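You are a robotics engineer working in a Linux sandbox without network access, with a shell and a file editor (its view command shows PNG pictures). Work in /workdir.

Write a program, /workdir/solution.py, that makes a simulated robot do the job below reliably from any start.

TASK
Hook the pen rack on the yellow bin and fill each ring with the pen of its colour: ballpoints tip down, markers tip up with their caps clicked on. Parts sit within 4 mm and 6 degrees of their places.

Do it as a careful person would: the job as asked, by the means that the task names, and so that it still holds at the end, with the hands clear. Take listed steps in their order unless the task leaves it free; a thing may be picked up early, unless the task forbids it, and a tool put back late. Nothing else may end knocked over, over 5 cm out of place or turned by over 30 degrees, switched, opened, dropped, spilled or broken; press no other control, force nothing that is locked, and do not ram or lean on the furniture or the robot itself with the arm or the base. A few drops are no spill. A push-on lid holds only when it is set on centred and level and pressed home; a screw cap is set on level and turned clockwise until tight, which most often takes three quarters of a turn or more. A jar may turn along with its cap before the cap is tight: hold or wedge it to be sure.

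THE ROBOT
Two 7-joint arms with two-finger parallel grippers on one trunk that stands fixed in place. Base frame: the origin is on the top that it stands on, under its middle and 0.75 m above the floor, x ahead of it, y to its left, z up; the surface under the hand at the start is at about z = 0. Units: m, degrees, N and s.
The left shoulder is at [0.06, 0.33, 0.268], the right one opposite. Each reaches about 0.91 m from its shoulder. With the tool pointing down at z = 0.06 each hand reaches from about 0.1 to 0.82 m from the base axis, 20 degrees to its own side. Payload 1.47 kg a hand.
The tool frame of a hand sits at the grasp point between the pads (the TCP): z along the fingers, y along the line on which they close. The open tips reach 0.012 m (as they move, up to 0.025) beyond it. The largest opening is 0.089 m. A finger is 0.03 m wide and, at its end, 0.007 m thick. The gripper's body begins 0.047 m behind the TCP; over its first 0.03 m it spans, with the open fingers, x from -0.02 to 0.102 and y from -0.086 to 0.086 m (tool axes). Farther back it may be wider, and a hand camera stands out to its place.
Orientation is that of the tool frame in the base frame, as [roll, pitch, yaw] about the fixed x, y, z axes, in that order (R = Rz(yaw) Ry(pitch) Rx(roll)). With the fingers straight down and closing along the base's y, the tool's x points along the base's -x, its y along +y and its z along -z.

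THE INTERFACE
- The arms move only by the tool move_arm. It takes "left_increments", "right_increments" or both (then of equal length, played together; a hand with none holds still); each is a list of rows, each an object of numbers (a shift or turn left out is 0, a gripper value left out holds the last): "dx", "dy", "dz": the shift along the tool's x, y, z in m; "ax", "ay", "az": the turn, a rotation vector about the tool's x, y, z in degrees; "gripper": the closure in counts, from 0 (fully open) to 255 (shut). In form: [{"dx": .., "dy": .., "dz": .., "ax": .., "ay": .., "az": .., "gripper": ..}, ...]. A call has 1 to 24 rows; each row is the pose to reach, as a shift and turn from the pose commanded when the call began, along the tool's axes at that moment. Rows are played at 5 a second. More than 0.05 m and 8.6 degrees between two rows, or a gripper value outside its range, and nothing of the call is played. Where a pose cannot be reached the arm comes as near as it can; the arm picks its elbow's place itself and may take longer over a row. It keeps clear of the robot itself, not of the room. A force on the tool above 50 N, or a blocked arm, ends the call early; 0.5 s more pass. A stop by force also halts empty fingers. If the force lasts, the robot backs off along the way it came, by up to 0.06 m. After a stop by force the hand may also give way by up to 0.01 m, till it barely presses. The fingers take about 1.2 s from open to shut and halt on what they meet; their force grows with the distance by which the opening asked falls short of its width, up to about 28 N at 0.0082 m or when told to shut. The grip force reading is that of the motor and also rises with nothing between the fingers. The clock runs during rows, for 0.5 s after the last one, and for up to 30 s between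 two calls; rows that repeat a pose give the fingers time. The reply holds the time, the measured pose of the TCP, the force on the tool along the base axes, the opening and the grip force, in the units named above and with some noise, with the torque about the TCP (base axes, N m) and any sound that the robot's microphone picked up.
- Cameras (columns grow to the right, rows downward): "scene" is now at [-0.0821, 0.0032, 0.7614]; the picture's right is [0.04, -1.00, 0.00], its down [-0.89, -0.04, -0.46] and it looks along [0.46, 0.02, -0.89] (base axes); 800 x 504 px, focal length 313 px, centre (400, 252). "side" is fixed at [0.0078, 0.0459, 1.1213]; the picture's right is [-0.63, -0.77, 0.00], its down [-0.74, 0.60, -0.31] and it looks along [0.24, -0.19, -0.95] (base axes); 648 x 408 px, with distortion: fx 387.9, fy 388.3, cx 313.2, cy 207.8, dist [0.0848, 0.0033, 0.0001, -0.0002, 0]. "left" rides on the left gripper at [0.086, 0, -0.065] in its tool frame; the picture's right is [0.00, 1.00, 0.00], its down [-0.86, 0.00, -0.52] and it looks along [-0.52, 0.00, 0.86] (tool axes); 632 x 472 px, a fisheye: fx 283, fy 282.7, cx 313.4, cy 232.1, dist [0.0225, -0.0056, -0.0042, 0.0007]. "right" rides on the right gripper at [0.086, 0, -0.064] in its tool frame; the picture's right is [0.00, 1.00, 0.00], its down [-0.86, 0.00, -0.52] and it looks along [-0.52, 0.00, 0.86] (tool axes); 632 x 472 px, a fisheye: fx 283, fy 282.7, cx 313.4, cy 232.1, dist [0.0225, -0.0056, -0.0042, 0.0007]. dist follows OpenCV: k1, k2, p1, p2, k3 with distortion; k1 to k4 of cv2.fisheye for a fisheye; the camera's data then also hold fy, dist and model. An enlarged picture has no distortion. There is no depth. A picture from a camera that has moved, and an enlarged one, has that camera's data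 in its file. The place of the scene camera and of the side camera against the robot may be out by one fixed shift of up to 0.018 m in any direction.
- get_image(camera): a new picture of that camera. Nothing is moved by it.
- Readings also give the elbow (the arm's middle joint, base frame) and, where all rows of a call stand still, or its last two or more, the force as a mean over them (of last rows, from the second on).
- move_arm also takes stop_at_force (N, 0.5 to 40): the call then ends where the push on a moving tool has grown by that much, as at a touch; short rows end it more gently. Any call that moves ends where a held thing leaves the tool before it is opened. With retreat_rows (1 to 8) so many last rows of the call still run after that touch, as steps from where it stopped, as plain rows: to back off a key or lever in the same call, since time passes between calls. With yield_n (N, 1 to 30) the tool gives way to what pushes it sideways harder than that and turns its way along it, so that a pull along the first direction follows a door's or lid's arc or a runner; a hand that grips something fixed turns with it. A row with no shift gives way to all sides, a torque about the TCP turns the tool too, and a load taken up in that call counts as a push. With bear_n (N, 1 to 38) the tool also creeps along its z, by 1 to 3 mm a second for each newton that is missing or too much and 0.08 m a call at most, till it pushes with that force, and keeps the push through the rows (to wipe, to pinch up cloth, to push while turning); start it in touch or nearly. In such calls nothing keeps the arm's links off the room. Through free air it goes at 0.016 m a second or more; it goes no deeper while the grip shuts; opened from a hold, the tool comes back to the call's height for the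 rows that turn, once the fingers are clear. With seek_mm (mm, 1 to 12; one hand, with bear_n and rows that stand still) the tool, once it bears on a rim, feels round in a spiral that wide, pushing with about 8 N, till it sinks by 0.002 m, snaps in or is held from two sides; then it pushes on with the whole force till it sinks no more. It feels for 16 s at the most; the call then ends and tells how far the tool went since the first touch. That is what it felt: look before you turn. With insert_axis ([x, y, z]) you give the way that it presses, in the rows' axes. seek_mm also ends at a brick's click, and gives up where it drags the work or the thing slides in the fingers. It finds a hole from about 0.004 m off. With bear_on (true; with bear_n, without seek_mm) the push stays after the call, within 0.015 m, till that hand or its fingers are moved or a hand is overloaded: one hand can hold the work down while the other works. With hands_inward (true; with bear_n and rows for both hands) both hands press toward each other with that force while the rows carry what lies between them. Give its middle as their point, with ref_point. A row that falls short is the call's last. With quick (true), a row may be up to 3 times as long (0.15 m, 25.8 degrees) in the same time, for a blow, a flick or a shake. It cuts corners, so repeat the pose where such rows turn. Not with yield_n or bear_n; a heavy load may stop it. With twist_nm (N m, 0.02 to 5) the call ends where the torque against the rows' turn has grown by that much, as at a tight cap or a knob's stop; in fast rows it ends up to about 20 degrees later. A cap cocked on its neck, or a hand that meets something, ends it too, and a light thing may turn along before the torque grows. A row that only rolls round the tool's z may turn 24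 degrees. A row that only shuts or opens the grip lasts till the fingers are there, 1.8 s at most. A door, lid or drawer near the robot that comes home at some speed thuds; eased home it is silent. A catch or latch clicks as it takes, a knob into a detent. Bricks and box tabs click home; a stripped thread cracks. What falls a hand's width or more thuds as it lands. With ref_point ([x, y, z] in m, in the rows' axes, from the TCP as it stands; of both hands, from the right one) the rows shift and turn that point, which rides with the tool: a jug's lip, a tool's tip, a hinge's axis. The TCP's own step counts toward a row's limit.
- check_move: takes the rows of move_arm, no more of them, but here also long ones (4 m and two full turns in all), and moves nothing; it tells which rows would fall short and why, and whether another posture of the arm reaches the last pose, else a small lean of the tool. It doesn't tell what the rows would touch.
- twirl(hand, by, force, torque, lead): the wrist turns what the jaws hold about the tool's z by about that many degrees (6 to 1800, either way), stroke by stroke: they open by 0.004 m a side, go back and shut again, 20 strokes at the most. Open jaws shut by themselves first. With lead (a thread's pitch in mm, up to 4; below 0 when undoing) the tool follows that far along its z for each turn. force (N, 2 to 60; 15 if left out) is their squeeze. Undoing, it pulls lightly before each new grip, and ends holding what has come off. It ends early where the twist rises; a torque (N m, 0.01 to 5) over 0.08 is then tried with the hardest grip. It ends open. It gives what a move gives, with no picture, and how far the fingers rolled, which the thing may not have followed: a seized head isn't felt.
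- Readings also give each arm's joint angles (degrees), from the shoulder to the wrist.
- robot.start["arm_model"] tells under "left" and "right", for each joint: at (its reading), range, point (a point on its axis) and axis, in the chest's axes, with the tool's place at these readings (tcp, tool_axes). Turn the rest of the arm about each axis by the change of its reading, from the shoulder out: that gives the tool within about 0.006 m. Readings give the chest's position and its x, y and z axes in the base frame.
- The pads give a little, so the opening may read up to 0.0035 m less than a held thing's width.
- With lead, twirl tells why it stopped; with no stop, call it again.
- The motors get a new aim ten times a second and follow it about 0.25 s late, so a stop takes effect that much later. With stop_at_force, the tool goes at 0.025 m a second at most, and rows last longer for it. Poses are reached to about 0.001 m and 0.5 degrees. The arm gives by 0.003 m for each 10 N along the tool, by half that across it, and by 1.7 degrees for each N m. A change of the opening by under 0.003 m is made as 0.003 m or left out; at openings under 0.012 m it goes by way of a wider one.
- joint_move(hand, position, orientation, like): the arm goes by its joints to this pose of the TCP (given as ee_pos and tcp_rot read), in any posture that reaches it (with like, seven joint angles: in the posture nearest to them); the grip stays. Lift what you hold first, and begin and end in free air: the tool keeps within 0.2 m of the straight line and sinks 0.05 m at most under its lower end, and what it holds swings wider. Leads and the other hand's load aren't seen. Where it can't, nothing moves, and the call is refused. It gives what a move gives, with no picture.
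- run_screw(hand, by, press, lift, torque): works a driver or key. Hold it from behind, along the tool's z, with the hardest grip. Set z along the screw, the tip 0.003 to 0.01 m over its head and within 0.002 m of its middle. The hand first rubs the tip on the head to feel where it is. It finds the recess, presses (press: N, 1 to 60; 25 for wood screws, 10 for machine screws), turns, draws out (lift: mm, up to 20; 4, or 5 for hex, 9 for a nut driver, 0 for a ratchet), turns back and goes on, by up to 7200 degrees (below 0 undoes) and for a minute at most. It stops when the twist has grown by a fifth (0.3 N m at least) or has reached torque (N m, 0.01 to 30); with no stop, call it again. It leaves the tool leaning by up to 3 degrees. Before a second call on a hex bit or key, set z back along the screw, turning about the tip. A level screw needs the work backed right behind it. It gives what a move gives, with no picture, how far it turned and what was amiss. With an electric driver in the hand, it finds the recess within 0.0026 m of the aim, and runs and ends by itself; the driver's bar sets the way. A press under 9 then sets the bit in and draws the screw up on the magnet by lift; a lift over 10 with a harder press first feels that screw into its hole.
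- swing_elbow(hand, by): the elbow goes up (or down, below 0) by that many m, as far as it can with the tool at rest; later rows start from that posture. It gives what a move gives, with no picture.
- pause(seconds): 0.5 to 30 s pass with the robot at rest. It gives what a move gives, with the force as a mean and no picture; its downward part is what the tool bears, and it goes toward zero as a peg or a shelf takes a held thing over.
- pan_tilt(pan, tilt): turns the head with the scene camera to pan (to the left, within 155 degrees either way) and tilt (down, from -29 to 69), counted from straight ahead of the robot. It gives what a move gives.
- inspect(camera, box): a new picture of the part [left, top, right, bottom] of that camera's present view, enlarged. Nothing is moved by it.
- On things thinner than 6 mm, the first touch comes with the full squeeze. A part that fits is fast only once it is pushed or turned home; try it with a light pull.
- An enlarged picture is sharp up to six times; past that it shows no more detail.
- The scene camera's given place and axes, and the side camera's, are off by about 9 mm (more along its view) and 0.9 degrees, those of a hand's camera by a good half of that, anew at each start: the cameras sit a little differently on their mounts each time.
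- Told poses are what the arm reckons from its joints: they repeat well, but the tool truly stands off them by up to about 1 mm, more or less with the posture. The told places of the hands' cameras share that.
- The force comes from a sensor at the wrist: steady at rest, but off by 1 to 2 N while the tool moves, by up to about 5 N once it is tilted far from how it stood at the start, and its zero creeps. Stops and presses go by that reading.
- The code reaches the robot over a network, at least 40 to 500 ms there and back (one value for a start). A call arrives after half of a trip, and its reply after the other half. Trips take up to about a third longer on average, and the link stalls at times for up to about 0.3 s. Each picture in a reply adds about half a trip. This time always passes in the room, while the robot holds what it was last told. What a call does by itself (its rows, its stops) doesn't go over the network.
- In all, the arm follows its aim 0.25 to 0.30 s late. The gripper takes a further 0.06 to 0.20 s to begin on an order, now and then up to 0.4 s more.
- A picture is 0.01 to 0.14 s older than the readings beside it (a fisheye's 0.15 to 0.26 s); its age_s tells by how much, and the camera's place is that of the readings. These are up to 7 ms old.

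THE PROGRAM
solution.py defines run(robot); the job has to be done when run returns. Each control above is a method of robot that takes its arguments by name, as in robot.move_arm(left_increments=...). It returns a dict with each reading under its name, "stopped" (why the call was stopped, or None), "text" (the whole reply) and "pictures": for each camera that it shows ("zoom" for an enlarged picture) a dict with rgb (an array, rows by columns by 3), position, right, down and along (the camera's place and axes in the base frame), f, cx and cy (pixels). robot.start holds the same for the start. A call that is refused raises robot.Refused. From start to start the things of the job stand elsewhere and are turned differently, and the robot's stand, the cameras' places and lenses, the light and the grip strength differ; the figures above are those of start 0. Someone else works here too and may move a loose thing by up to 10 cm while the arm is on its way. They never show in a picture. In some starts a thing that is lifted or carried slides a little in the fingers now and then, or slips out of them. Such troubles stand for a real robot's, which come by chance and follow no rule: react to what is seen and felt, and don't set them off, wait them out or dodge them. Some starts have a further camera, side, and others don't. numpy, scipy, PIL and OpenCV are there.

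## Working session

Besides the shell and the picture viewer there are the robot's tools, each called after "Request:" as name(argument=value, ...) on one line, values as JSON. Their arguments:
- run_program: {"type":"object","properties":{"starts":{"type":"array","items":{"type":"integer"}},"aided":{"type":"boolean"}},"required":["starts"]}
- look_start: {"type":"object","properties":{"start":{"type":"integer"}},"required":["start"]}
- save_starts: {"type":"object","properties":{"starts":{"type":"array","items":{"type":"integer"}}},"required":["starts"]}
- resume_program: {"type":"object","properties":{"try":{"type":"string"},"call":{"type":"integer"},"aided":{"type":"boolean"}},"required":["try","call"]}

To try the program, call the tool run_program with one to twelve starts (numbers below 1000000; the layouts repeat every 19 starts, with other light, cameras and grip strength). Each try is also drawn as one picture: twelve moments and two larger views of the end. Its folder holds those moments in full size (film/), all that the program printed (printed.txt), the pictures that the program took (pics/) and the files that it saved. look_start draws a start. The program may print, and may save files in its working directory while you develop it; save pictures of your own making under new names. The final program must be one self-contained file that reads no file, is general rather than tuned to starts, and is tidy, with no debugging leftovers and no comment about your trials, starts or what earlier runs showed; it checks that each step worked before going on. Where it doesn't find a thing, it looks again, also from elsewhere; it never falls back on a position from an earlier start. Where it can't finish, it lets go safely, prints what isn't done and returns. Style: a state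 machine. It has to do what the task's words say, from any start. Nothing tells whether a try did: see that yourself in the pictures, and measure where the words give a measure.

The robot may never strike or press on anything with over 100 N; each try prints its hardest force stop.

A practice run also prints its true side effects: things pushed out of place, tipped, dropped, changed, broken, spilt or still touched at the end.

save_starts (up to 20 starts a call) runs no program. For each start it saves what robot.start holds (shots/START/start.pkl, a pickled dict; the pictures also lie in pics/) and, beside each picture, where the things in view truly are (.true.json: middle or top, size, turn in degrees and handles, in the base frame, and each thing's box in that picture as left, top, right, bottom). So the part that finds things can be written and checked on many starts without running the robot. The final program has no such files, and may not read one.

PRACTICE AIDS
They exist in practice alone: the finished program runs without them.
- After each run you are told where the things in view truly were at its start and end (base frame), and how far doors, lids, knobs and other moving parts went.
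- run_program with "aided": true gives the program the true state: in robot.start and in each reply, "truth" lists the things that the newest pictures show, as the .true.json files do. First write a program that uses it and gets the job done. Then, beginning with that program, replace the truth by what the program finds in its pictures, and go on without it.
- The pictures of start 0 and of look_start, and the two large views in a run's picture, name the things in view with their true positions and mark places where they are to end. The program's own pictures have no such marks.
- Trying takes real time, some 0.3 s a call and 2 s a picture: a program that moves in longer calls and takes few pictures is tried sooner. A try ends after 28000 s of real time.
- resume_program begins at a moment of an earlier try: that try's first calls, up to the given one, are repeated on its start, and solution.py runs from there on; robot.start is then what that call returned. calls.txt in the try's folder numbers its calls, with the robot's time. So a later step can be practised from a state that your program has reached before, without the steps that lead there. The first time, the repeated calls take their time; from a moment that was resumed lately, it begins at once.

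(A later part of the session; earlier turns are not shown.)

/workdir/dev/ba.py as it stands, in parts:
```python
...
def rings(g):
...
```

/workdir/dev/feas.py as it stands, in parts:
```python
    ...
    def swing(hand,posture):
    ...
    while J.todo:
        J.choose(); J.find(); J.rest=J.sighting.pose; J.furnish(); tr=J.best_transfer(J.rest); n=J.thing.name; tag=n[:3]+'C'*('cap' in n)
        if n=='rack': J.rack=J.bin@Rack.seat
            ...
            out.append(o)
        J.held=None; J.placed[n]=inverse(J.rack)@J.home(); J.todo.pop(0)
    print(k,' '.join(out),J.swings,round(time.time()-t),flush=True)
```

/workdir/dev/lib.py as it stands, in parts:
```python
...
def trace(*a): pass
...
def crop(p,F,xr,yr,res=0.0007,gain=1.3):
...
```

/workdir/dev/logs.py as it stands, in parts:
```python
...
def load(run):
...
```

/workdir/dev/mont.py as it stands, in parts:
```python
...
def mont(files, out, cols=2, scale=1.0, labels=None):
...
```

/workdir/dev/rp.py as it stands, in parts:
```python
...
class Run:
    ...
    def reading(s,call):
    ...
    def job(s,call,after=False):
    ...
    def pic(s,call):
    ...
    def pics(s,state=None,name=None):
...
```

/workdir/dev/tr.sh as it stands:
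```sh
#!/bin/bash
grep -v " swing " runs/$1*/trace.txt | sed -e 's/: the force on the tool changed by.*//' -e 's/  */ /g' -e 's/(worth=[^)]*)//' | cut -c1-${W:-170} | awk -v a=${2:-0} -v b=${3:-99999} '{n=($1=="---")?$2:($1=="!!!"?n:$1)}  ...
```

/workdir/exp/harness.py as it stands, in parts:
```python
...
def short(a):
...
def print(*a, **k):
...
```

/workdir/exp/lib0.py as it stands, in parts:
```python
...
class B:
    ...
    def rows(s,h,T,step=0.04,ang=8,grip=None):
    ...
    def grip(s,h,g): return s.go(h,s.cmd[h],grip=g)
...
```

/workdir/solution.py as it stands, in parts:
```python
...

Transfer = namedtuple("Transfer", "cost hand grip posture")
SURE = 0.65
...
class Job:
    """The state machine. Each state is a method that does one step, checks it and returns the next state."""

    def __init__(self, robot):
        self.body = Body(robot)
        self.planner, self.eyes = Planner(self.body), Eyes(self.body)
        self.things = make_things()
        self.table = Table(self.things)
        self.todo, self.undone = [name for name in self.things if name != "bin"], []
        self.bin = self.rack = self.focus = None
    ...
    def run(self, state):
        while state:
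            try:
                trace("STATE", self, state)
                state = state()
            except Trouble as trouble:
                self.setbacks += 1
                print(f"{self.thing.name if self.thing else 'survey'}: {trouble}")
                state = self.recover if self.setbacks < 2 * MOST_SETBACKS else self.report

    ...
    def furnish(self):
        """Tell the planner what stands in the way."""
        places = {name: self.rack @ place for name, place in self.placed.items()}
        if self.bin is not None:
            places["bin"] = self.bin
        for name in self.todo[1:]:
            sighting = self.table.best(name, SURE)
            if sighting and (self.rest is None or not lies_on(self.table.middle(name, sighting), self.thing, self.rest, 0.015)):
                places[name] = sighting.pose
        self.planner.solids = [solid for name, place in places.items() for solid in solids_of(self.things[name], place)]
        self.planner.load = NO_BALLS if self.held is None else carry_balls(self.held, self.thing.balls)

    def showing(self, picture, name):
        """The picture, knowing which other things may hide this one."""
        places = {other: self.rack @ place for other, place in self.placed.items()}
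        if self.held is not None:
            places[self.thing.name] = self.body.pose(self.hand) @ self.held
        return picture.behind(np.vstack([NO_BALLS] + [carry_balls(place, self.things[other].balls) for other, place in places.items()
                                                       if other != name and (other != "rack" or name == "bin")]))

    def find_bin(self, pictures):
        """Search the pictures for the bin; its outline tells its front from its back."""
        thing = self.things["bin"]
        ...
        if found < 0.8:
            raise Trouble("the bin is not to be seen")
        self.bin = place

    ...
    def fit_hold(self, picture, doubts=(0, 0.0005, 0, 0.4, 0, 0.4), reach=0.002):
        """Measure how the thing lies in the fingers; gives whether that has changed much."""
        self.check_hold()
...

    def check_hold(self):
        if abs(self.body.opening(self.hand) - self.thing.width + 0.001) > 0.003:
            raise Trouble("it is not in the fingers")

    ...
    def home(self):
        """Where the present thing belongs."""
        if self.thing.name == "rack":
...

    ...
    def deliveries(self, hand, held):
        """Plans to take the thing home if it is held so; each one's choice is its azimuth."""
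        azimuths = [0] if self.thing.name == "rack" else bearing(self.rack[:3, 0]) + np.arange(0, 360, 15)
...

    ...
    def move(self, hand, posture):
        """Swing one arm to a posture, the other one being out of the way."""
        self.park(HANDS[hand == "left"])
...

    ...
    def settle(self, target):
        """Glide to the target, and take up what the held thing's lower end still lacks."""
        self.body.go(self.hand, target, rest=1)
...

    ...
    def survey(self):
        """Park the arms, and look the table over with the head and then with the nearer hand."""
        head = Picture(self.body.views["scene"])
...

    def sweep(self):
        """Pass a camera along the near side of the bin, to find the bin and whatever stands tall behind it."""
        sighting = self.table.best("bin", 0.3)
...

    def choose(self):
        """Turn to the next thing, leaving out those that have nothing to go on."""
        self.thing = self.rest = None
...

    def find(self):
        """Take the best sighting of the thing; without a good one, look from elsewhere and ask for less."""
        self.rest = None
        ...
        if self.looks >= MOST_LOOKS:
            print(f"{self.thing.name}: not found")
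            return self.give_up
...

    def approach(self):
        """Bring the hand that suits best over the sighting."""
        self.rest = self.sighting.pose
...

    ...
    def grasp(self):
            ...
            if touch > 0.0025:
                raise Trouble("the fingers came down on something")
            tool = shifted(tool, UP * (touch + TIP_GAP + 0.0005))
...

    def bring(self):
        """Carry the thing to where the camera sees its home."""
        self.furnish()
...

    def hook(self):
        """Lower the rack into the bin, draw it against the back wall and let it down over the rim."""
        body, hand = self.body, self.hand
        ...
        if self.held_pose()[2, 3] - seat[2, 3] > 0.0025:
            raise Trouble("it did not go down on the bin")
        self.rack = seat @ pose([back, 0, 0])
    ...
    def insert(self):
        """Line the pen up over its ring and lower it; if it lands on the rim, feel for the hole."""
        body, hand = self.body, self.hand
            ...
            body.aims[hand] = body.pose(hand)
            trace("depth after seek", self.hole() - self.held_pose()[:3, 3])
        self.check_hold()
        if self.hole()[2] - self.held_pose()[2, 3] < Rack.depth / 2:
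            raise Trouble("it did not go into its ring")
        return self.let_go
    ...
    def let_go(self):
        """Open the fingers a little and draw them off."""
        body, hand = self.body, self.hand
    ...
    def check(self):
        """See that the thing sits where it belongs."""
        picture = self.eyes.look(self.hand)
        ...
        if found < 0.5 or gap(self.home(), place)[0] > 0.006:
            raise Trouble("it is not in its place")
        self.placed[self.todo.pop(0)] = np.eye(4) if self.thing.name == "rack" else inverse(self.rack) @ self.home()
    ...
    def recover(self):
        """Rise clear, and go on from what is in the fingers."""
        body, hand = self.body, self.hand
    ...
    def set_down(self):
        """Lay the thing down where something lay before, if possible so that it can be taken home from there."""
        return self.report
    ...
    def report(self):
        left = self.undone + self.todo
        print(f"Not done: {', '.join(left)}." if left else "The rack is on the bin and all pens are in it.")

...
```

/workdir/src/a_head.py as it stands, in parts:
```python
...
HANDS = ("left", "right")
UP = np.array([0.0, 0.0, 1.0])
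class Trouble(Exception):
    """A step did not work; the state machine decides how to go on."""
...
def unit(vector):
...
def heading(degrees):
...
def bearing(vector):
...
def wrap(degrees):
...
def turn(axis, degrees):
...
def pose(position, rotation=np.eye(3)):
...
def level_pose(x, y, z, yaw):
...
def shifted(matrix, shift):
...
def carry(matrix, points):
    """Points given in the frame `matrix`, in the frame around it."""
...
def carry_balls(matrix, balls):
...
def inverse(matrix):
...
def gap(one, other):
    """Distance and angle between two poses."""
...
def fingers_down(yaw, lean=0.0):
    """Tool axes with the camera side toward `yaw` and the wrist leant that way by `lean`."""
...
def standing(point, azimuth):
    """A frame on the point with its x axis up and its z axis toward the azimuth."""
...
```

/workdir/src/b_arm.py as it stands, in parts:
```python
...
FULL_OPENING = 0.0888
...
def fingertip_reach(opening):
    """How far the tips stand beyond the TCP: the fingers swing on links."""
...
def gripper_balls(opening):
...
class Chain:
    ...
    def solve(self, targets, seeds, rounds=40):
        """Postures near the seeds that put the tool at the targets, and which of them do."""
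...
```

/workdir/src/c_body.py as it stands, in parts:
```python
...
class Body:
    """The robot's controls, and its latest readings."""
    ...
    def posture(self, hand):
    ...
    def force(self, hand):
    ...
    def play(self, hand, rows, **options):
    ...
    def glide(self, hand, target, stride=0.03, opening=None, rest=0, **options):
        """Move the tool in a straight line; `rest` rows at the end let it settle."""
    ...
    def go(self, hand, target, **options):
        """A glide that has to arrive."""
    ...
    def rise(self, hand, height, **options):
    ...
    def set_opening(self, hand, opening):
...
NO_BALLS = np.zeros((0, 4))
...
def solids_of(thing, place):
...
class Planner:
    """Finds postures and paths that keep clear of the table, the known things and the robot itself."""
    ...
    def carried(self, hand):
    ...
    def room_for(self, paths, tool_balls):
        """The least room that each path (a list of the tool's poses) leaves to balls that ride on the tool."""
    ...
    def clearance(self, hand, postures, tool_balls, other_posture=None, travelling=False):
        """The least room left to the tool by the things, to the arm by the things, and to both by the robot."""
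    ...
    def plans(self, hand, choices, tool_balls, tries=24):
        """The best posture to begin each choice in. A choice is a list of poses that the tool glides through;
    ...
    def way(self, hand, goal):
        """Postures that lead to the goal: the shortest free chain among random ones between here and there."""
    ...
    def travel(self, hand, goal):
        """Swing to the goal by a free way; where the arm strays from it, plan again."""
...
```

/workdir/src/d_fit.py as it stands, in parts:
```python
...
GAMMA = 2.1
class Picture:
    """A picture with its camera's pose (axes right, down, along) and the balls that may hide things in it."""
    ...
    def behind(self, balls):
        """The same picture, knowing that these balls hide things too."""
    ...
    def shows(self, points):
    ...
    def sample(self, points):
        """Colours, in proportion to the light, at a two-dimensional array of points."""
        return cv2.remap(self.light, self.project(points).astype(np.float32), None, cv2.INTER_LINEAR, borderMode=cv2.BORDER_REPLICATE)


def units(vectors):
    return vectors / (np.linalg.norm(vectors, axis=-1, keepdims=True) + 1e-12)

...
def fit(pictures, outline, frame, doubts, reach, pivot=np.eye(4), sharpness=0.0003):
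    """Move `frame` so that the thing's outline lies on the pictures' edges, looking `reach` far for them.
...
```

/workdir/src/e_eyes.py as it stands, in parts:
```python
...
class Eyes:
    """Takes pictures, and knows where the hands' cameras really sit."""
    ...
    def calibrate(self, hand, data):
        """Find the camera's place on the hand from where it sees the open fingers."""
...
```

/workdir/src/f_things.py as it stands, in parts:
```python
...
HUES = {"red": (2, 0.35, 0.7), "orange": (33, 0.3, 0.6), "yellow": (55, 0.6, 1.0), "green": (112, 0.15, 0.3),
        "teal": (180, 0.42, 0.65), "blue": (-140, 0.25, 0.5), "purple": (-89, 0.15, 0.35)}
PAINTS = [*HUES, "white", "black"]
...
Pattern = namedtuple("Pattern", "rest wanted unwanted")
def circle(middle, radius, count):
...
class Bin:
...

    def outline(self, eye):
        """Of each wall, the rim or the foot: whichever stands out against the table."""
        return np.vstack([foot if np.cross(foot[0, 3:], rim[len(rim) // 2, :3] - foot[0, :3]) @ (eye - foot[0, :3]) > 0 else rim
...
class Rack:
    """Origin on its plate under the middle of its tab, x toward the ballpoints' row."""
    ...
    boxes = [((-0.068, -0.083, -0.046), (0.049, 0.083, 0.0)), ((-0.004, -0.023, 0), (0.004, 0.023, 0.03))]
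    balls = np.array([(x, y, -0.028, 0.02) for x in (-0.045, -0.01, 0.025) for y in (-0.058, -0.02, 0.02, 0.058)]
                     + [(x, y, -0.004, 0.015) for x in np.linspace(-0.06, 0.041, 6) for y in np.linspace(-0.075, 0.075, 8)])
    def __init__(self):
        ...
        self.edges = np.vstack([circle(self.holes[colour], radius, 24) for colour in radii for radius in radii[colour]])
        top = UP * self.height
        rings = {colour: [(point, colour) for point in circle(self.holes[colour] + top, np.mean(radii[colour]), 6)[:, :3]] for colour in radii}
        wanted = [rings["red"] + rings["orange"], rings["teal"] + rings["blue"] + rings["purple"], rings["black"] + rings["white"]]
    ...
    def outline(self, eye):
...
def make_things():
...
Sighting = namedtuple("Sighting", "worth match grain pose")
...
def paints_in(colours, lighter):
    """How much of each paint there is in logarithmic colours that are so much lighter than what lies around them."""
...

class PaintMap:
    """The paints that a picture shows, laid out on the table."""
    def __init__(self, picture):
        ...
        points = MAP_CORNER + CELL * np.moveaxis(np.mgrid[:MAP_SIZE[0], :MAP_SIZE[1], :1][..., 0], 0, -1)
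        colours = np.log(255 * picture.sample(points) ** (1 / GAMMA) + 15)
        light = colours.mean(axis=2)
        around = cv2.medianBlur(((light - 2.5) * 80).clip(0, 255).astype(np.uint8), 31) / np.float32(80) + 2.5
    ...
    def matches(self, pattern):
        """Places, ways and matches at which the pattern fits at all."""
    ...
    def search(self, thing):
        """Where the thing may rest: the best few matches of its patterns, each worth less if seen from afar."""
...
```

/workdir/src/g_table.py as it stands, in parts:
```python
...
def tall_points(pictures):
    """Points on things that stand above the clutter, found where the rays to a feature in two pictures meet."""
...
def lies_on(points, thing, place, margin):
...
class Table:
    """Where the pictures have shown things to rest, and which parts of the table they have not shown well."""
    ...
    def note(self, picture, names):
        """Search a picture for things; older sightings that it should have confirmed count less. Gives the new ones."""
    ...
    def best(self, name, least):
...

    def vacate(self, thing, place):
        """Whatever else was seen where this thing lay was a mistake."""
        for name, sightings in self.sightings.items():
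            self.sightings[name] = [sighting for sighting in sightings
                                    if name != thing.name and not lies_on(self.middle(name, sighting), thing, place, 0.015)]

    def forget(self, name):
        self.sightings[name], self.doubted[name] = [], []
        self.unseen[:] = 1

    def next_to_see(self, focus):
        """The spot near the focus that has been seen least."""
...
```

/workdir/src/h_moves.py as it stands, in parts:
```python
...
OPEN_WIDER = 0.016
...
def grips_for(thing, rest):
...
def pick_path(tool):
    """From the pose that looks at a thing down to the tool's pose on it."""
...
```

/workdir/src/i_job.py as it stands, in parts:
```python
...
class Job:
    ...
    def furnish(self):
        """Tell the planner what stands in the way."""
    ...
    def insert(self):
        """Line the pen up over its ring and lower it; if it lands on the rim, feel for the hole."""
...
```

Request:
resume_program(try="021_start2", call=145, aided=true)

```text
start 2: the program ran to its end; ended at 361 s after 77 calls; force stops 0; side effects: none; picture: runs/023_start2/film.png
truly, at the start (base frame, m): pen rack middle [0.54, 0.169, 0.038], turned -99.0 degrees; permanent marker middle [0.249, 0.101, 0.009], turned 4.0 degrees; chart marker middle [0.271, -0.24, 0.008], turned -173.0 degrees; chart marker middle [0.216, -0.306, 0.008], turned 99.0 degrees; chart marker middle [0.19, 0.255, 0.009], turned -74.0 degrees; ballpoint pen middle [0.273, 0.256, 0.005], turned 155.0 degrees; ballpoint pen middle [0.203, -0.119, 0.005], turned 175.0 degrees; ballpoint pen middle [0.444, 0.28, 0.005], turned -106.0 degrees; ballpoint pen middle [0.256, -0.121, 0.005], turned 1.0 degrees; marker cap middle [0.492, -0.305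, 0.021], turned -34.0 degrees; marker cap middle [0.441, -0.301, 0.021], turned 6.0 degrees; mains module middle [0.33, -0.52, 0.023], turned -90.0 degrees; outlet cover middle [0.24, -0.77, 0.012], turned -90.0 degrees; barrier middle [0.25, -0.52, 0.021], turned -90.0 degrees; outlet chassis middle [0.35, -0.77, 0.027], turned -90.0 degrees; video module middle [0.41, -0.52, 0.023], turned -90.0 degrees
truly, at the end (base frame, m): pen rack middle [0.385, -0.028, 0.106], turned -90.0 degrees; permanent marker middle [0.332, -0.007, 0.14], turned -17.0 degrees; chart marker middle [0.367, -0.008, 0.14], turned -106.0 degrees; chart marker middle [0.403, -0.008, 0.14], turned 90.0 degrees; chart marker middle [0.437, -0.008, 0.14], turned -91.0 degrees; ballpoint pen middle [0.273, 0.256, 0.005], turned 155.0 degrees; ballpoint pen middle [0.203, -0.119, 0.005], turned 175.0 degrees; ballpoint pen middle [0.444, 0.28, 0.005], turned -106.0 degrees; ballpoint pen middle [0.256, -0.121, 0.005], turned 1.0 degrees; marker cap middle [0.368, -0.008, 0.196], turned 15.0 degrees; marker cap middle [0.403, -0.008, 0.194], turned 50.0 degrees; red pen button middle [0.303, 0.32, 0.005], slid to -0.0 (shut 0.0, open 0.005); blue pen button middle [0.376, 0.299, 0.005], slid to -0.0 (shut 0.0, open 0.005); marker cap middle [0.332, -0.005, 0.194], turned -17.0 degrees; marker cap middle [0.437, -0.008, 0.194], turned -91.0 degrees; parts bin middle [0.383, -0.093, 0.055], turned -90.0 degrees
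truly, parts that move: cable box lid turns from 0 (shut) to 105 (open) degrees: -0 at the start, -0 to -0 on the way, -0 at the end; clear pen button slides from 0 (shut) to 5 (open) mm: -0 at the start, -0 to -0 on the way, -0 at the end; white pen button slides from 0 (shut) to 5 (open) mm: -0 at the start, -0 to -0 on the way, -0 at the end; blue pen button slides from 0 (shut) to 5 (open) mm: -0 at the start, -0 to -0 on the way, -0 at the end; red pen button slides from 0 (shut) to 5 (open) mm: -0 at the start, -0 to -0 on the way, -0 at the end
sim 361 s, real 192 s, calls 223
```

```bash
cd /workdir; dev/tr.sh 023 | grep -v "^left_\|^right_\|^chest\|^head"; python3 - <<'EOF'
import sys; sys.path.insert(0,'dev')
from rp import *
R=Run('023')
for c,(n,a,r) in R.calls.items():
    if a.get('stop_at_force')==28: print(c,r['text'],list(r.keys()))
EOF
```

```text
--- 146 t=249 real=0 bring purple right
 146 deliveries [(cost=0.5989 hand=right choice=-90.0462)]
 147 refused [ 78. -52. -53. 145. 87. -26. -97.] [ 64. -36. -50. 147. 75. 18. -112.]
--- 150 t=253 real=8 insert purple right
 152 rack <[384. -28.1 114. ] rv[ -0. -0. -90.1] yaw-90.1> 0.8356
 152 hold <[ 0. -0. -0.] rv[-0.1 -0. -0.3] yaw-0.3> 0.5793
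 157 rack <[383.7 -27.9 114. ] rv[ -0. -0. -90.] yaw-90.0> 0.9011
 160 stopped stopped in row 18 (right hand)
 160 depth [-0.0005 -0. 0.0402]
--- 160 t=266 real=35 let_go purple right
--- 164 t=270 real=43 check purple right
 166 rack <[383.9 -36.8 114. ] rv[ -0. -0. -90.3] yaw-90.3> 0.7232
 166 check <[ 0.3 -0.8 -0.6] rv[-0. 0.1 0.5] yaw0.5> 0.6894
--- 166 t=271 real=46 choose purple right
--- 166 t=271 real=46 find orange cap right
--- 166 t=271 real=46 approach orange cap right
 166 sighting  None
--- 166 t=271 real=46 find orange cap right
--- 166 t=271 real=46 approach orange cap right
 166 sighting  None
--- 166 t=271 real=46 find orange cap right
--- 166 t=271 real=46 approach orange cap right
 166 sighting  None
--- 166 t=271 real=46 find orange cap right
--- 166 t=271 real=46 approach orange cap right
 166 sighting  (cost=0.5687 hand=right grip=(kind=0 cost=0.0000))
--- 167 t=276 real=53 examine orange cap right
 169 rest <[ 491.4 -304.3 0. ] rv[ 0. -90. 0.] yaw0.0> 1.0000 
--- 169 t=277 real=58 grasp orange cap right
--- 173 t=286 real=70 bring orange cap right
 173 deliveries [(cost=0.3451 hand=right choice=224.6857) (cost=0.3540 hand=right choice=209.6857) (cost=0.3607 hand=right choice=239.6857)]
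--- 174 t=288 real=73 press orange cap right
 177 rack <[383. -38.1 114. ] rv[ -0. -0. -90.3] yaw-90.3> 0.8327
 177 hold <[ 0. -0.3 -0. ] rv[0.1 0. 0. ] yaw0.0> 0.6200
 177 marker <[365.4 -7.4 72. ] rv[-80.5 -60.6 -80.3] yaw-43.6> 0.8182 [ 0.3665 -0.0084 0.208 ]
 180 rack <[383.3 -37.8 114. ] rv[ -0. -0. -90.2] yaw-90.2> 0.8814
 180 hold <[ 0. 0.2 -0. ] rv[-0. -0. 0.] yaw0.0> 0.8077
 180 marker <[365.5 -7.8 72. ] rv[-80.8 -60.8 -80.1] yaw-7.7> 0.9130 [ 0.3667 -0.008 0.208 ]
 183 pressed [ 0.0018 0.0028 -0.0004] time: 299.7
--- 183 t=300 real=98 let_go orange cap right
--- 186 t=304 real=106 check orange cap right
 188 rack <[383.1 -38. 114. ] rv[ -0. -0. -90.2] yaw-90.2> 0.8231
 188 check <[-0.3 -0.3 -0.1] rv[-0. -0.1 -0. ] yaw-0.0> 1.0000
--- 188 t=305 real=109 choose orange cap right
--- 188 t=305 real=109 find purple cap right
--- 188 t=305 real=109 approach purple cap right
 188 sighting  (cost=0.4242 hand=right grip=(kind=0 cost=0.0000))
--- 189 t=309 real=114 examine purple cap right
 191 rest <[ 440.1 -300.1 0. ] rv[ 0. -90. 0.] yaw0.0> 1.0000 
--- 191 t=310 real=117 grasp purple cap right
--- 195 t=320 real=130 bring purple cap right
 195 deliveries [(cost=0.3742 hand=right choice=224.7684) (cost=0.3907 hand=right choice=239.7684) (cost=0.4063 hand=right choice=254.7684)]
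--- 196 t=322 real=133 press purple cap right
 199 rack <[383.2 -37.8 114. ] rv[ -0. -0. -90.1] yaw-90.1> 0.8459
 199 hold <[ 0. -0.3 -0. ] rv[0.2 0. 0. ] yaw0.0> 0.6863
 199 marker <[399.4 -7.3 71.9] rv[ 70.1 -68.4 68.4] yaw-7.4> 0.5590 [ 0.4022 -0.0076 0.2079]
 202 rack <[383.8 -37.8 114. ] rv[ -0. -0. -90.1] yaw-90.1> 0.8515
 202 hold <[-0. 0.3 -0. ] rv[-0.1 0. 0. ] yaw0.0> 0.7037
 202 marker <[399.8 -6.8 71.9] rv[ 70.2 -68.7 68.5] yaw-20.5> 0.6708 [ 0.4023 -0.0077 0.2079]
 205 pressed [ 0.0016 0.0016 -0.0011] time: 334.9
--- 205 t=335 real=155 let_go purple cap right
--- 208 t=339 real=160 check purple cap right
 210 rack <[383.4 -37.5 114. ] rv[ -0. -0. -90.1] yaw-90.1> 0.8197
 210 check <[-1.4 -0.8 0.1] rv[ 0. -0.4 1.1] yaw1.1> 1.0000
--- 210 t=340 real=163 choose purple cap right
--- 210 t=340 real=163 find red right
--- 210 t=340 real=163 approach red right
 210 sighting  (cost=2.0115 hand=right grip=(kind=0 cost=0.3333))
--- 211 t=344 real=167 examine red right
 213 rest <[304. 325.3 5.2] rv[ -0. -0. -115.4] yaw-115.4> 0.6571 
--- 213 t=346 real=171 find red right
--- 213 t=346 real=171 approach red right
 213 sighting  (cost=1.9220 hand=right grip=(kind=12 cost=0.4716))
--- 215 t=353 real=178 examine red right
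 217 rest <[243.7 197.8 5.2] rv[ 0. 0. 64.5] yaw64.5> 0.8143 
--- 217 t=354 real=181 find red right
--- 217 t=354 real=181 approach red right
 217 sighting  (cost=1.5616 hand=right grip=(kind=12 cost=0.4716))
--- 218 t=357 real=183 examine red right
 220 rest <[243.7 197.6 5.2] rv[ 0. 0. 64.5] yaw64.5> 0.8190 
--- 220 t=358 real=186 find red right
--- 220 t=358 real=186 approach red right
 220 sighting  (cost=1.5883 hand=right grip=(kind=12 cost=0.4716))
--- 221 t=360 real=189 examine red right
 223 rest <[243.6 197.7 5.2] rv[ 0. 0. 64.5] yaw64.5> 0.8190 
!!! sim 361 s, real 192 s, calls 223
183 time: 299.7
left_ee_pos: [-0.1936, 0.5854, 0.4193]
left_tcp_rot: [-180.0, 0.0, 44.9]
left_contact_force: [-0.2, 0.2, -0.1]
left_moment: [-0.04, -0.04, 0.0]
left_gripper_width: 0.0224
left_grip_force: 0.0
left_joint angles: [-80.4, -28.2, -37.8, 104.7, -17.0, 97.8, -72.2]
left_elbow: [0.0109, 0.2349, 0.5461]
right_ee_pos: [0.3674, -0.0055, 0.2209]
right_tcp_rot: [179.4, 0.3, 179.5]
right_contact_force: [-0.7, -0.6, 14.0]
right_moment: [-0.05, -0.04, 0.01]
right_gripper_width: 0.0176
right_grip_force: 28.1
right_joint angles: [69.1, -4.6, -22.1, 123.1, -1.8, 60.5, -131.5]
right_elbow: [0.087, -0.3139, 0.564]
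right joints allow a turn about the tool's z of: [300.0, -40.0]
chest position: [0.0001, 0.0, 0.2679]
chest axes: [[1.0, 0.0, 0.0002], [0.0, 1.0, 0.0], [-0.0002, 0.0, 1.0]]
head pan, tilt: [2.1, 59.3] ['stopped', 'text', 'time', 'left_ee_pos', 'left_tcp_rot', 'left_contact_force', 'left_moment', 'left_gripper_width', 'left_grip_force', 'left_joint angles', 'left_elbow', 'right_ee_pos', 'right_tcp_rot', 'right_contact_force', 'right_moment', 'right_gripper_width', 'right_grip_force', 'right_joint angles', 'right_elbow', "right joints allow a turn about the tool's z of", 'chest position', 'chest axes', 'head pan, tilt', 'truth', 'pictures', 'n']
205 time: 334.9
left_ee_pos: [-0.1936, 0.5854, 0.4193]
left_tcp_rot: [-180.0, 0.0, 44.9]
left_contact_force: [-0.1, 0.1, -0.1]
left_moment: [-0.03, -0.03, -0.01]
left_gripper_width: 0.0224
left_grip_force: 0.0
left_joint angles: [-80.4, -28.2, -37.8, 104.7, -17.0, 97.8, -72.2]
left_elbow: [0.0109, 0.2349, 0.5461]
right_ee_pos: [0.4026, -0.0059, 0.2197]
right_tcp_rot: [179.5, 0.2, 149.8]
right_contact_force: [-2.1, -2.0, 14.2]
right_moment: [-0.13, 0.15, 0.01]
right_gripper_width: 0.0176
right_grip_force: 28.2
right_joint angles: [40.4, 0.5, 3.0, 117.9, -0.1, 61.1, -106.4]
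right_elbow: [0.1001, -0.2919, 0.561]
right joints allow a turn about the tool's z of: [280.0, -60.0]
chest position: [0.0001, 0.0, 0.2679]
chest axes: [[1.0, 0.0, 0.0002], [0.0, 1.0, 0.0], [-0.0002, 0.0, 1.0]]
head pan, tilt: [2.1, 59.3]
heard: snap ['stopped', 'text', 'time', 'left_ee_pos', 'left_tcp_rot', 'left_contact_force', 'left_moment', 'left_gripper_width', 'left_grip_force', 'left_joint angles', 'left_elbow', 'right_ee_pos', 'right_tcp_rot', 'right_contact_force', 'right_moment', 'right_gripper_width', 'right_grip_force', 'right_joint angles', 'right_elbow', "right joints allow a turn about the tool's z of", 'chest position', 'chest axes', 'head pan, tilt', 'heard', 'truth', 'pictures', 'n']
```

```bash
cd /workdir; cat > dev/v.py <<'EOF'
import sys; sys.path.insert(0,'dev')
from rp import *
R=Run('023'); ims=[]
for c in (213,217):
    p=R.pic(c); J=p.J; th=J.thing; pm=PaintMap(p); S=pm.search(th); print([short(s) for s in S])
    F=level_pose(0.2437,0.1977,0.0052,64.5)
    ims.append(crop(p,F,(-0.02,0.16),(-0.02,0.02),0.0003))
    pl,w,m=pm.matches(th.patterns[0]); a=np.angle(w,deg=True); print(m[np.abs(wrap(a-64))<20].max(),m[np.abs(wrap(a+116))<20].max())
J=R.job(223); print(short(J.sighting)); J.rest=F; J.furnish()
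grips=[g for g in grips_for(J.thing,J.rest) if g.kind==J.grip.kind]
paths=[[J.body.aims[J.hand]]+pick_path(J.rest@g.tool) for g in grips]
print(J.planner.room_for(paths,gripper_balls(0.025)),np.degrees(J.body.posture(J.hand)))
print(J.planner.plans(J.hand,paths,gripper_balls(J.thing.width+OPEN_WIDER),tries=1))
ch=J.body.chains[J.hand]; q=J.body.posture(J.hand)[None]
for T in paths[0]:
    q2,ok=ch.solve(T,q); print(ok,np.degrees(q2).round(),np.array(J.planner.clearance(J.hand,q2,gripper_balls(0.025))).T); q=q2
mont(ims,'dev/m.png',1,1,['']*6)
EOF
python3 dev/v.py
```

```text
['(worth=0.7840 match=0.7595 grain=0.0008 pose=<[305.7 325.5   5.2] rv[  -0.   -0. -116.] yaw-116.0>)']
0.7052116465260807 0.7595278450159526
['(worth=0.9474 match=0.9190 grain=0.0009 pose=<[246.3 198.5   5.2] rv[ 0.  0. 64.] yaw64.0>)']
0.9189618150031791 0.7875685298623907
(worth=1.1000 match=0.7594 grain=0.0008 pose=<[304.  325.3   5.2] rv[  -0.    -0.  -115.4] yaw-115.4>)
[0.0774 0.075  0.0782] [  34.    47.2   54.6   78.9  -38.4   73.4 -153.1]
[]
[ True] [[  34.   47.   55.   79.  -39.   73. -153.]] [[0.1507 0.1807 0.0294]]
[ True] [[ 53.  37.  24.  80. -16.  66.  14.]] [[0.1489 0.2233 0.02  ]]
[ True] [[ 57.  53.  22.  62. -16.  80.  13.]] [[ 0.1001  0.1488 -0.0033]]
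[ True] [[ 57.  58.  21.  64. -17.  73.  13.]] [[0.0774 0.1097 0.0001]]
```

View /workdir/dev/m.png

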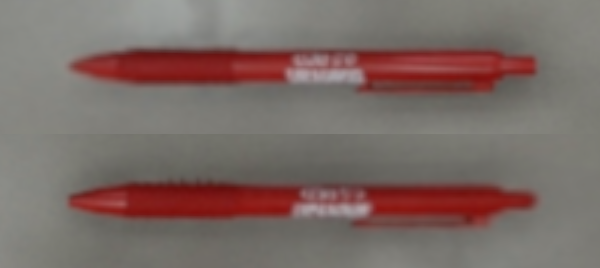

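```bash
cd /workdir; python3 - <<'EOF'
import sys; sys.path.insert(0,'dev')
from rp import *
import json
seen=set()
for k in (0,1,2,3):
  for t in json.load(open(f'shots/{k}/pics/000_scene.true.json')) if True else []:
    if not isinstance(t,dict): print(t); break
    if any(w in t['name'] for w in('marker','ballp','button')):
        key=(t['name'],tuple(t['size']),t.get('tilt'),tuple(t.get('foot_top_z',())),t['centre'][2])
        if key not in seen: seen.add(key); print(key)
EOF
python3 - <<'EOF'
import sys; sys.path.insert(0,'dev')
from rp import *
for r in('018','020','021','023'):
  R=Run(r)
  for c in R.pics('insert press'):
    p=R.pic(c); J=R.job(c); 
    if J.held is None: continue
    F=p.J.body.pose(J.hand)@J.held; mid=carry(F,J.thing.middle)
    print(r,c,J.thing.name,J.grip.kind,[(t['name'][:8],np.round(carry(inverse(F),t['centre'])*1000,1).tolist(),t.get('tilt')) for t in p.truth if 'centre' in t and np.linalg.norm(carry(inverse(F),t['centre'])[1:])<0.01 and 'rack' not in t['name']])
EOF
```

```text
time_s
time_s
time_s
time_s
018 57 black 12 [('permanen', [67.2, 0.4, 0.4], 0), ('marker c', [121.2, 0.4, 2.3], 0)]
018 62 black 12 [('permanen', [67.1, 0.1, 0.6], 1), ('marker c', [121.1, 0.6, 2.0], 1)]
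018 89 teal 22 [('chart ma', [67.9, 0.4, -1.2], 0), ('marker c', [121.9, 0.4, -1.2], 0)]
018 93 teal 22 [('chart ma', [67.4, 1.0, -1.0], 0), ('marker c', [122.4, -0.0, -1.0], 0)]
020 54 black 0 [('permanen', [67.8, -0.0, -0.1], 0), ('marker c', [121.8, -0.2, 2.3], 0)]
020 59 black 0 [('permanen', [67.7, 0.6, 0.1], 1), ('marker c', [121.7, 0.2, 1.9], 1)]
020 85 teal 12 [('chart ma', [68.3, -0.5, -0.1], 0), ('marker c', [123.3, -0.6, 0.1], 0)]
020 90 teal 12 [('chart ma', [68.2, -0.2, -0.8], 0), ('marker c', [123.2, -0.3, -0.6], 0)]
020 98 teal 12 [('chart ma', [68.1, 1.1, -3.5], 5), ('marker c', [123.1, 0.9, 1.7], 5)]
020 103 teal 12 [('chart ma', [68.2, 0.5, -4.0], 2), ('marker c', [123.0, 0.6, 0.9], 2)]
021 53 black 12 [('permanen', [68.0, 0.5, -0.2], 0), ('marker c', [122.0, 0.2, 0.7], 0)]
021 58 black 12 [('permanen', [67.7, 0.3, -0.4], 0), ('marker c', [121.7, -0.2, 1.4], 0)]
021 84 teal 22 [('chart ma', [68.2, 0.4, -0.8], 0), ('marker c', [123.2, 0.4, -0.9], 0)]
021 89 teal 22 [('chart ma', [68.0, -0.1, -1.0], 0), ('marker c', [123.0, -0.2, -0.1], 0)]
021 113 orange 0 [('chart ma', [68.1, -0.6, 0.4], 0)]
021 118 orange 0 [('chart ma', [68.0, 0.1, -0.0], 0)]
023 152 purple 22 [('chart ma', [66.0, -0.6, -1.4], 0)]
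023 157 purple 22 [('chart ma', [66.2, -0.0, -1.3], 0)]
023 177 orange cap 0 [('chart ma', [-132.6, -2.5, 0.3], 0), ('marker c', [21.4, -0.7, -0.8], 0)]
023 180 orange cap 0 [('chart ma', [-82.2, -0.9, -0.7], 0), ('marker c', [20.8, -0.6, -0.5], 0)]
023 199 purple cap 0 [('chart ma', [-132.4, -1.6, -1.3], 0), ('marker c', [20.6, -1.8, -0.4], 0)]
023 202 purple cap 0 [('chart ma', [-82.2, 0.3, 1.0], 0), ('marker c', [20.8, -1.4, -0.9], 0)]
```

```bash
cd /workdir; cat > src/h_moves.py <<'EOF'


# ---------------------------------------------------------------- grips, and the paths that they take

# `tool` is the tool's pose in the thing's frame, `opening` the fingers' before they shut. Grips of one `kind` hold the thing alike.
Grip = namedtuple("Grip", "kind tool opening cost")
OPEN_WIDER = 0.014
RELEASE_WIDER = 0.006
TIP_GAP = 0.0006
HOVER = 0.008
CAP_SEAT = 0.102
DRAG_LENGTH = 0.04


def is_cap(thing):
    return thing.name.endswith("cap")


def is_upright(place):
    return place[2, 0] > 0.7


def side_grip(thing, lean, roll, opening):
    """Across a thing that lies on the table, the camera toward its upper end and the tips just off the table."""
    axes = turn("x", roll) @ fingers_down(0, lean)
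    corner = 0.015 * abs(axes[2, 0]) + (opening / 2 + 0.007) * abs(axes[2, 1])
    depth = (thing.radius - TIP_GAP - corner) / -axes[2, 2]
    place = 0.025 if is_cap(thing) else 0.081 if thing.radius > 0.007 else 0.067
    return pose([place, 0, 0] + axes[:, 2] * (depth - fingertip_reach(thing.width)), axes)


def grips_for(thing, rest):
    """Grips that are firm enough to carry the thing."""
    opening = thing.width + OPEN_WIDER
    if thing.name == "rack":
        return [Grip(yaw, pose([0, 0, 0.035], fingers_down(yaw)), opening, 0) for yaw in (90, -90)]
    if is_upright(rest):
        pads = inverse(standing((0, 0, 0), 0)) @ pose([0, 0, 0.031])
        return [Grip(lean, pads @ pose((0, 0, 0), fingers_down(yaw, lean)) @ pose([0, 0, -0.016]), opening, abs(lean) / 8)
                for lean in (0, 12, -12) for yaw in range(0, 360, 15)]
    leans, rolls = ((0, 12, 22), (0, 4, -4, 9, -9)) if thing.radius > 0.007 else ((0, 9, 16), (0, 3, -3))
    return [Grip(lean, side_grip(thing, lean, roll, opening), opening, (lean / leans[-1]) ** 2 * 0.6 + abs(roll) / rolls[-2] * 0.7)
            for lean in leans for roll in rolls]


def pinches_for(thing):
    """Slanted grips with the very tips, to draw a lying thing out from beside something."""
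    opening = thing.width + RELEASE_WIDER
    rolls = (12, 17, 22) if thing.radius > 0.007 else (8, 11, 14)
    return [Grip("pinch", side_grip(thing, 0, side * roll, opening) @ pose((0, 0, 0), turn("z", yaw)), opening, roll / rolls[0])
            for roll in rolls for side in (1, -1) for yaw in (0, 180)]


def pick_path(tool):
    """From the pose that looks at a thing, down along the hand's sideways slant to the tool's pose on it."""
    across = tool[:3, 1]
    level = unit(np.cross(across, -UP))
    down = np.cross(level, across)
    return [pose(tool[:3, 3] - 0.13 * down, np.column_stack([level, across, down]))] + [shifted(tool, -back * down) for back in (0.06, 0.028, 0)]


def drag_path(tool):
    """From a pinch, along the table toward the side to which the hand slants, and up."""
    drawn = shifted(tool, DRAG_LENGTH * heading(bearing(-tool[:3, 2])))
    return [drawn, pick_path(drawn)[0]]


def hook_path(seat, held):
    """The tool's poses: over the bin's front, where the camera sees its back, over the seat, and with the rack home."""
    return [seat @ pose(shift) @ inverse(held) for shift in ((0.12, 0, 0.075), (0.009, 0, 0.065), (0, 0, 0))]


def ring_path(hole, azimuth, held):
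    """The tool's poses: looking at the rack, on to above the ring, just over it, and with the pen home."""
    stops = ((0.11, 0.04), (0.03, 0.038), (0, 0.036), (0, HOVER), (0, -Rack.depth))
    return [standing(hole + out * heading(azimuth) + up * UP, azimuth) @ inverse(held) for out, up in stops]


def cap_path(marker, azimuth, held):
    """The tool's poses: high over a standing marker, just over its nib, and with the cap home."""
    return [standing(carry(marker, (place, 0, 0)), azimuth) @ inverse(held) for place in (0.2, 0.15, CAP_SEAT)]


def way_out(tool):
    """The tool's poses as the open fingers leave a thing that is home."""
    if tool[2, 2] < -0.7:
        return [shifted(tool, UP * up) for up in (0.03, 0.09)]
    return [shifted(tool, back * heading(bearing(-tool[:3, 2])) + up * UP) for back, up in ((0.022, 0.014), (0.11, 0.06))]


def in_pads(planned, reached, rest):
    """The thing's pose in the tool's frame once the pads have centred it and squared it up."""
    miss = inverse(planned) @ reached
    pitch = Rotation.from_matrix(miss[:3, :3]).as_rotvec(degrees=True)[1]
    return inverse(planned @ pose(miss[:3, 3] * [1, 0, 1], turn("y", pitch))) @ rest
EOF
python3 - <<'EOF'
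s=open('src/f_things.py').read()
old=s[s.index("        top = UP * self.height\n"):s.index("    def outline(self, eye):\n        return self.edges")]
new='''        self.rings = {colour: [(point, colour) for point in circle(self.holes[colour], np.mean(radii[colour]), 6)[:, :3]] for colour in radii}
        self.patterns = [self.resting(UP * height) for height in (self.height, self.seat[2, 3])]

    def resting(self, top):
        """The rings' paints have to be there, and not between the rows."""
        wanted = [[(point + top, paint) for colour in colours.split() for point, paint in self.rings[colour]]
                  for colours in ("red orange", "teal blue purple", "black white")]
        return Pattern(pose(top), wanted, [[(self.holes[colour] * [0, 1, 0] + top, colour) for colour in ("red", "teal", "orange", "blue")]])

'''
s=s.replace(old,new)
s=s.replace('''class PaintMap:''','''def paint_share(picture, place, marks):
    """How much of their hues a picture shows at those marks (point on a thing, paint) that are in sight."""
    points = carry(place, [point for point, _ in marks])
    shares = paints_in(picture.log_colours(points[None]), np.zeros((1, len(marks))))[[PAINTS.index(paint) for _, paint in marks], 0, range(len(marks))]
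    counted = picture.shows(points) & [paint in HUES for _, paint in marks]
    return shares[counted].sum() / max(3, counted.sum())


class PaintMap:''')
s=s.replace("        colours = np.log(255 * picture.sample(points) ** (1 / GAMMA) + 15)\n","        colours = picture.log_colours(points)\n")
open('src/f_things.py','w').write(s)
s=open('src/d_fit.py').read()
s=s.replace('''borderMode=cv2.BORDER_REPLICATE)
''','''borderMode=cv2.BORDER_REPLICATE)

    def log_colours(self, points):
        return np.log(255 * self.sample(points) ** (1 / GAMMA) + 15)
''')
open('src/d_fit.py','w').write(s)
s=open('src/g_table.py').read()
s=s.replace('''    def vacate(self, thing, place):
        """Whatever else was seen where this thing lay was a mistake."""
        for name, sightings in self.sightings.items():
            self.sightings[name] = [sighting for sighting in sightings
                                    if name != thing.name and not lies_on(self.middle(name, sighting), thing, place, 0.015)]
''','''    def vacate(self, thing, place):
        """Drop the thing's sightings. Whatever else was seen in its place was a mistake."""
        for name, sightings in self.sightings.items():
            self.sightings[name] = [sighting for sighting in sightings
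                                    if name != thing.name and not lies_on(self.middle(name, sighting), thing, place, 0.015)]

    def confirm(self, thing, place):
        self.vacate(thing, place)
        self.sightings[thing.name], self.doubted[thing.name] = [Sighting(1.0, 1.0, 0.001, place)], []
''')
open('src/g_table.py','w').write(s)
EOF
cat > src/i_job.py <<'EOF'


# ---------------------------------------------------------------- the job

Transfer = namedtuple("Transfer", "cost hand rest grip posture")
SURE = 0.65
MOST_SETBACKS = 7
MOST_LOOKS = 9
HAND_CHANGE_COST = 0.5
SET_DOWN_COST = 6
PRESS_FORCE = 32


class Job:
    """The state machine. Each state is a method that does one step, checks it and returns the next state."""

    def __init__(self, robot):
        self.body = Body(robot)
        self.planner, self.eyes = Planner(self.body), Eyes(self.body)
        self.things = make_things()
        self.table = Table(self.things)
        self.todo, self.undone = [name for name in self.things if name != "bin"], []
        self.bin = self.rack = self.focus = None
        self.placed = {}  # poses in the rack's frame
        self.vacated = {}  # where things lay
        self.away = set(HANDS)  # the arms that are not parked
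        # The present step: who takes what, from where, how it is held (in the tool's frame) and from which side it goes home.
        self.hand = self.thing = self.sighting = self.rest = self.grip = self.held = self.azimuth = None
        self.setbacks = self.looks = 0

    def run(self, state):
        while state:
            try:
                trace("STATE", self, state)
                state = state()
            except Trouble as trouble:
                self.setbacks += 1
                print(f"{self.thing.name if self.thing else 'survey'}: {trouble}")
                state = self.recover if self.setbacks < 2 * MOST_SETBACKS else self.report

    # ------------------------------------------------------------ what is where

    def furnish(self):
        """Tell the planner what stands in the way."""
        places = {name: self.rack @ place for name, place in self.placed.items()}
        if self.bin is not None:
            places["bin"] = self.bin
        for name in self.todo[1:]:
            sighting = self.table.best(name, SURE)
            if sighting and (self.rest is None or not lies_on(self.table.middle(name, sighting), self.thing, self.rest, 0.015)):
                places[name] = sighting.pose
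        self.planner.solids = [solid for name, place in places.items() for solid in solids_of(self.things[name], place)]
        self.planner.load = NO_BALLS if self.held is None else carry_balls(self.held, self.thing.balls)

    def showing(self, picture, name):
        """The picture, knowing which other things may hide this one."""
        places = {other: self.rack @ place for other, place in self.placed.items() if other != "rack" or name == "bin"}
        if self.held is not None:
            places[self.thing.name] = self.held_pose()
        return picture.behind(np.vstack([NO_BALLS] + [carry_balls(place, self.things[other].balls) for other, place in places.items() if other != name]))

    def find_bin(self, pictures):
        """Search the pictures for the bin; its outline tells its front from its back."""
        thing = self.things["bin"]
        sightings = sorted((sighting for picture in pictures for sighting in PaintMap(picture).search(thing)), key=lambda sighting: -sighting.worth)
        fits = [fit(pictures, thing.outline, sighting.pose @ level_pose(0, 0, 0, yaw), (0.02, 0.02, 0, 0, 0, 6), 0.04, sharpness=0.0006)
                for sighting in sightings[:3] for yaw in (0, 180)]
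        place, found = max(fits, key=lambda result: result[1], default=(None, 0))
        trace("bin", place, found)
        if found < 0.8:
            raise Trouble("the bin is not to be seen")
        self.bin = place

    def fit_bin(self, picture):
        """Measure where the bin stands; gives whether it was about where it had been."""
        place, found = fit([picture], self.things["bin"].outline, self.bin, (0.01, 0.01, 0, 0, 0, 3), 0.02, sharpness=0.0005)
        trace("bin", place, found)
        if found > 0.75:
            self.bin = place
        return found > 0.75

    def fit_rack(self, picture, guess, doubt):
        """Measure where the rack hangs; gives whether it was about where it was guessed to be."""
        rack, picture = self.things["rack"], self.showing(picture, "rack")
        place, found = fit([picture], rack.outline, guess, (doubt, doubt, 0, 0, 0, 400 * doubt), 2 * doubt)
        share = paint_share(picture, place, sum(rack.rings.values(), []))
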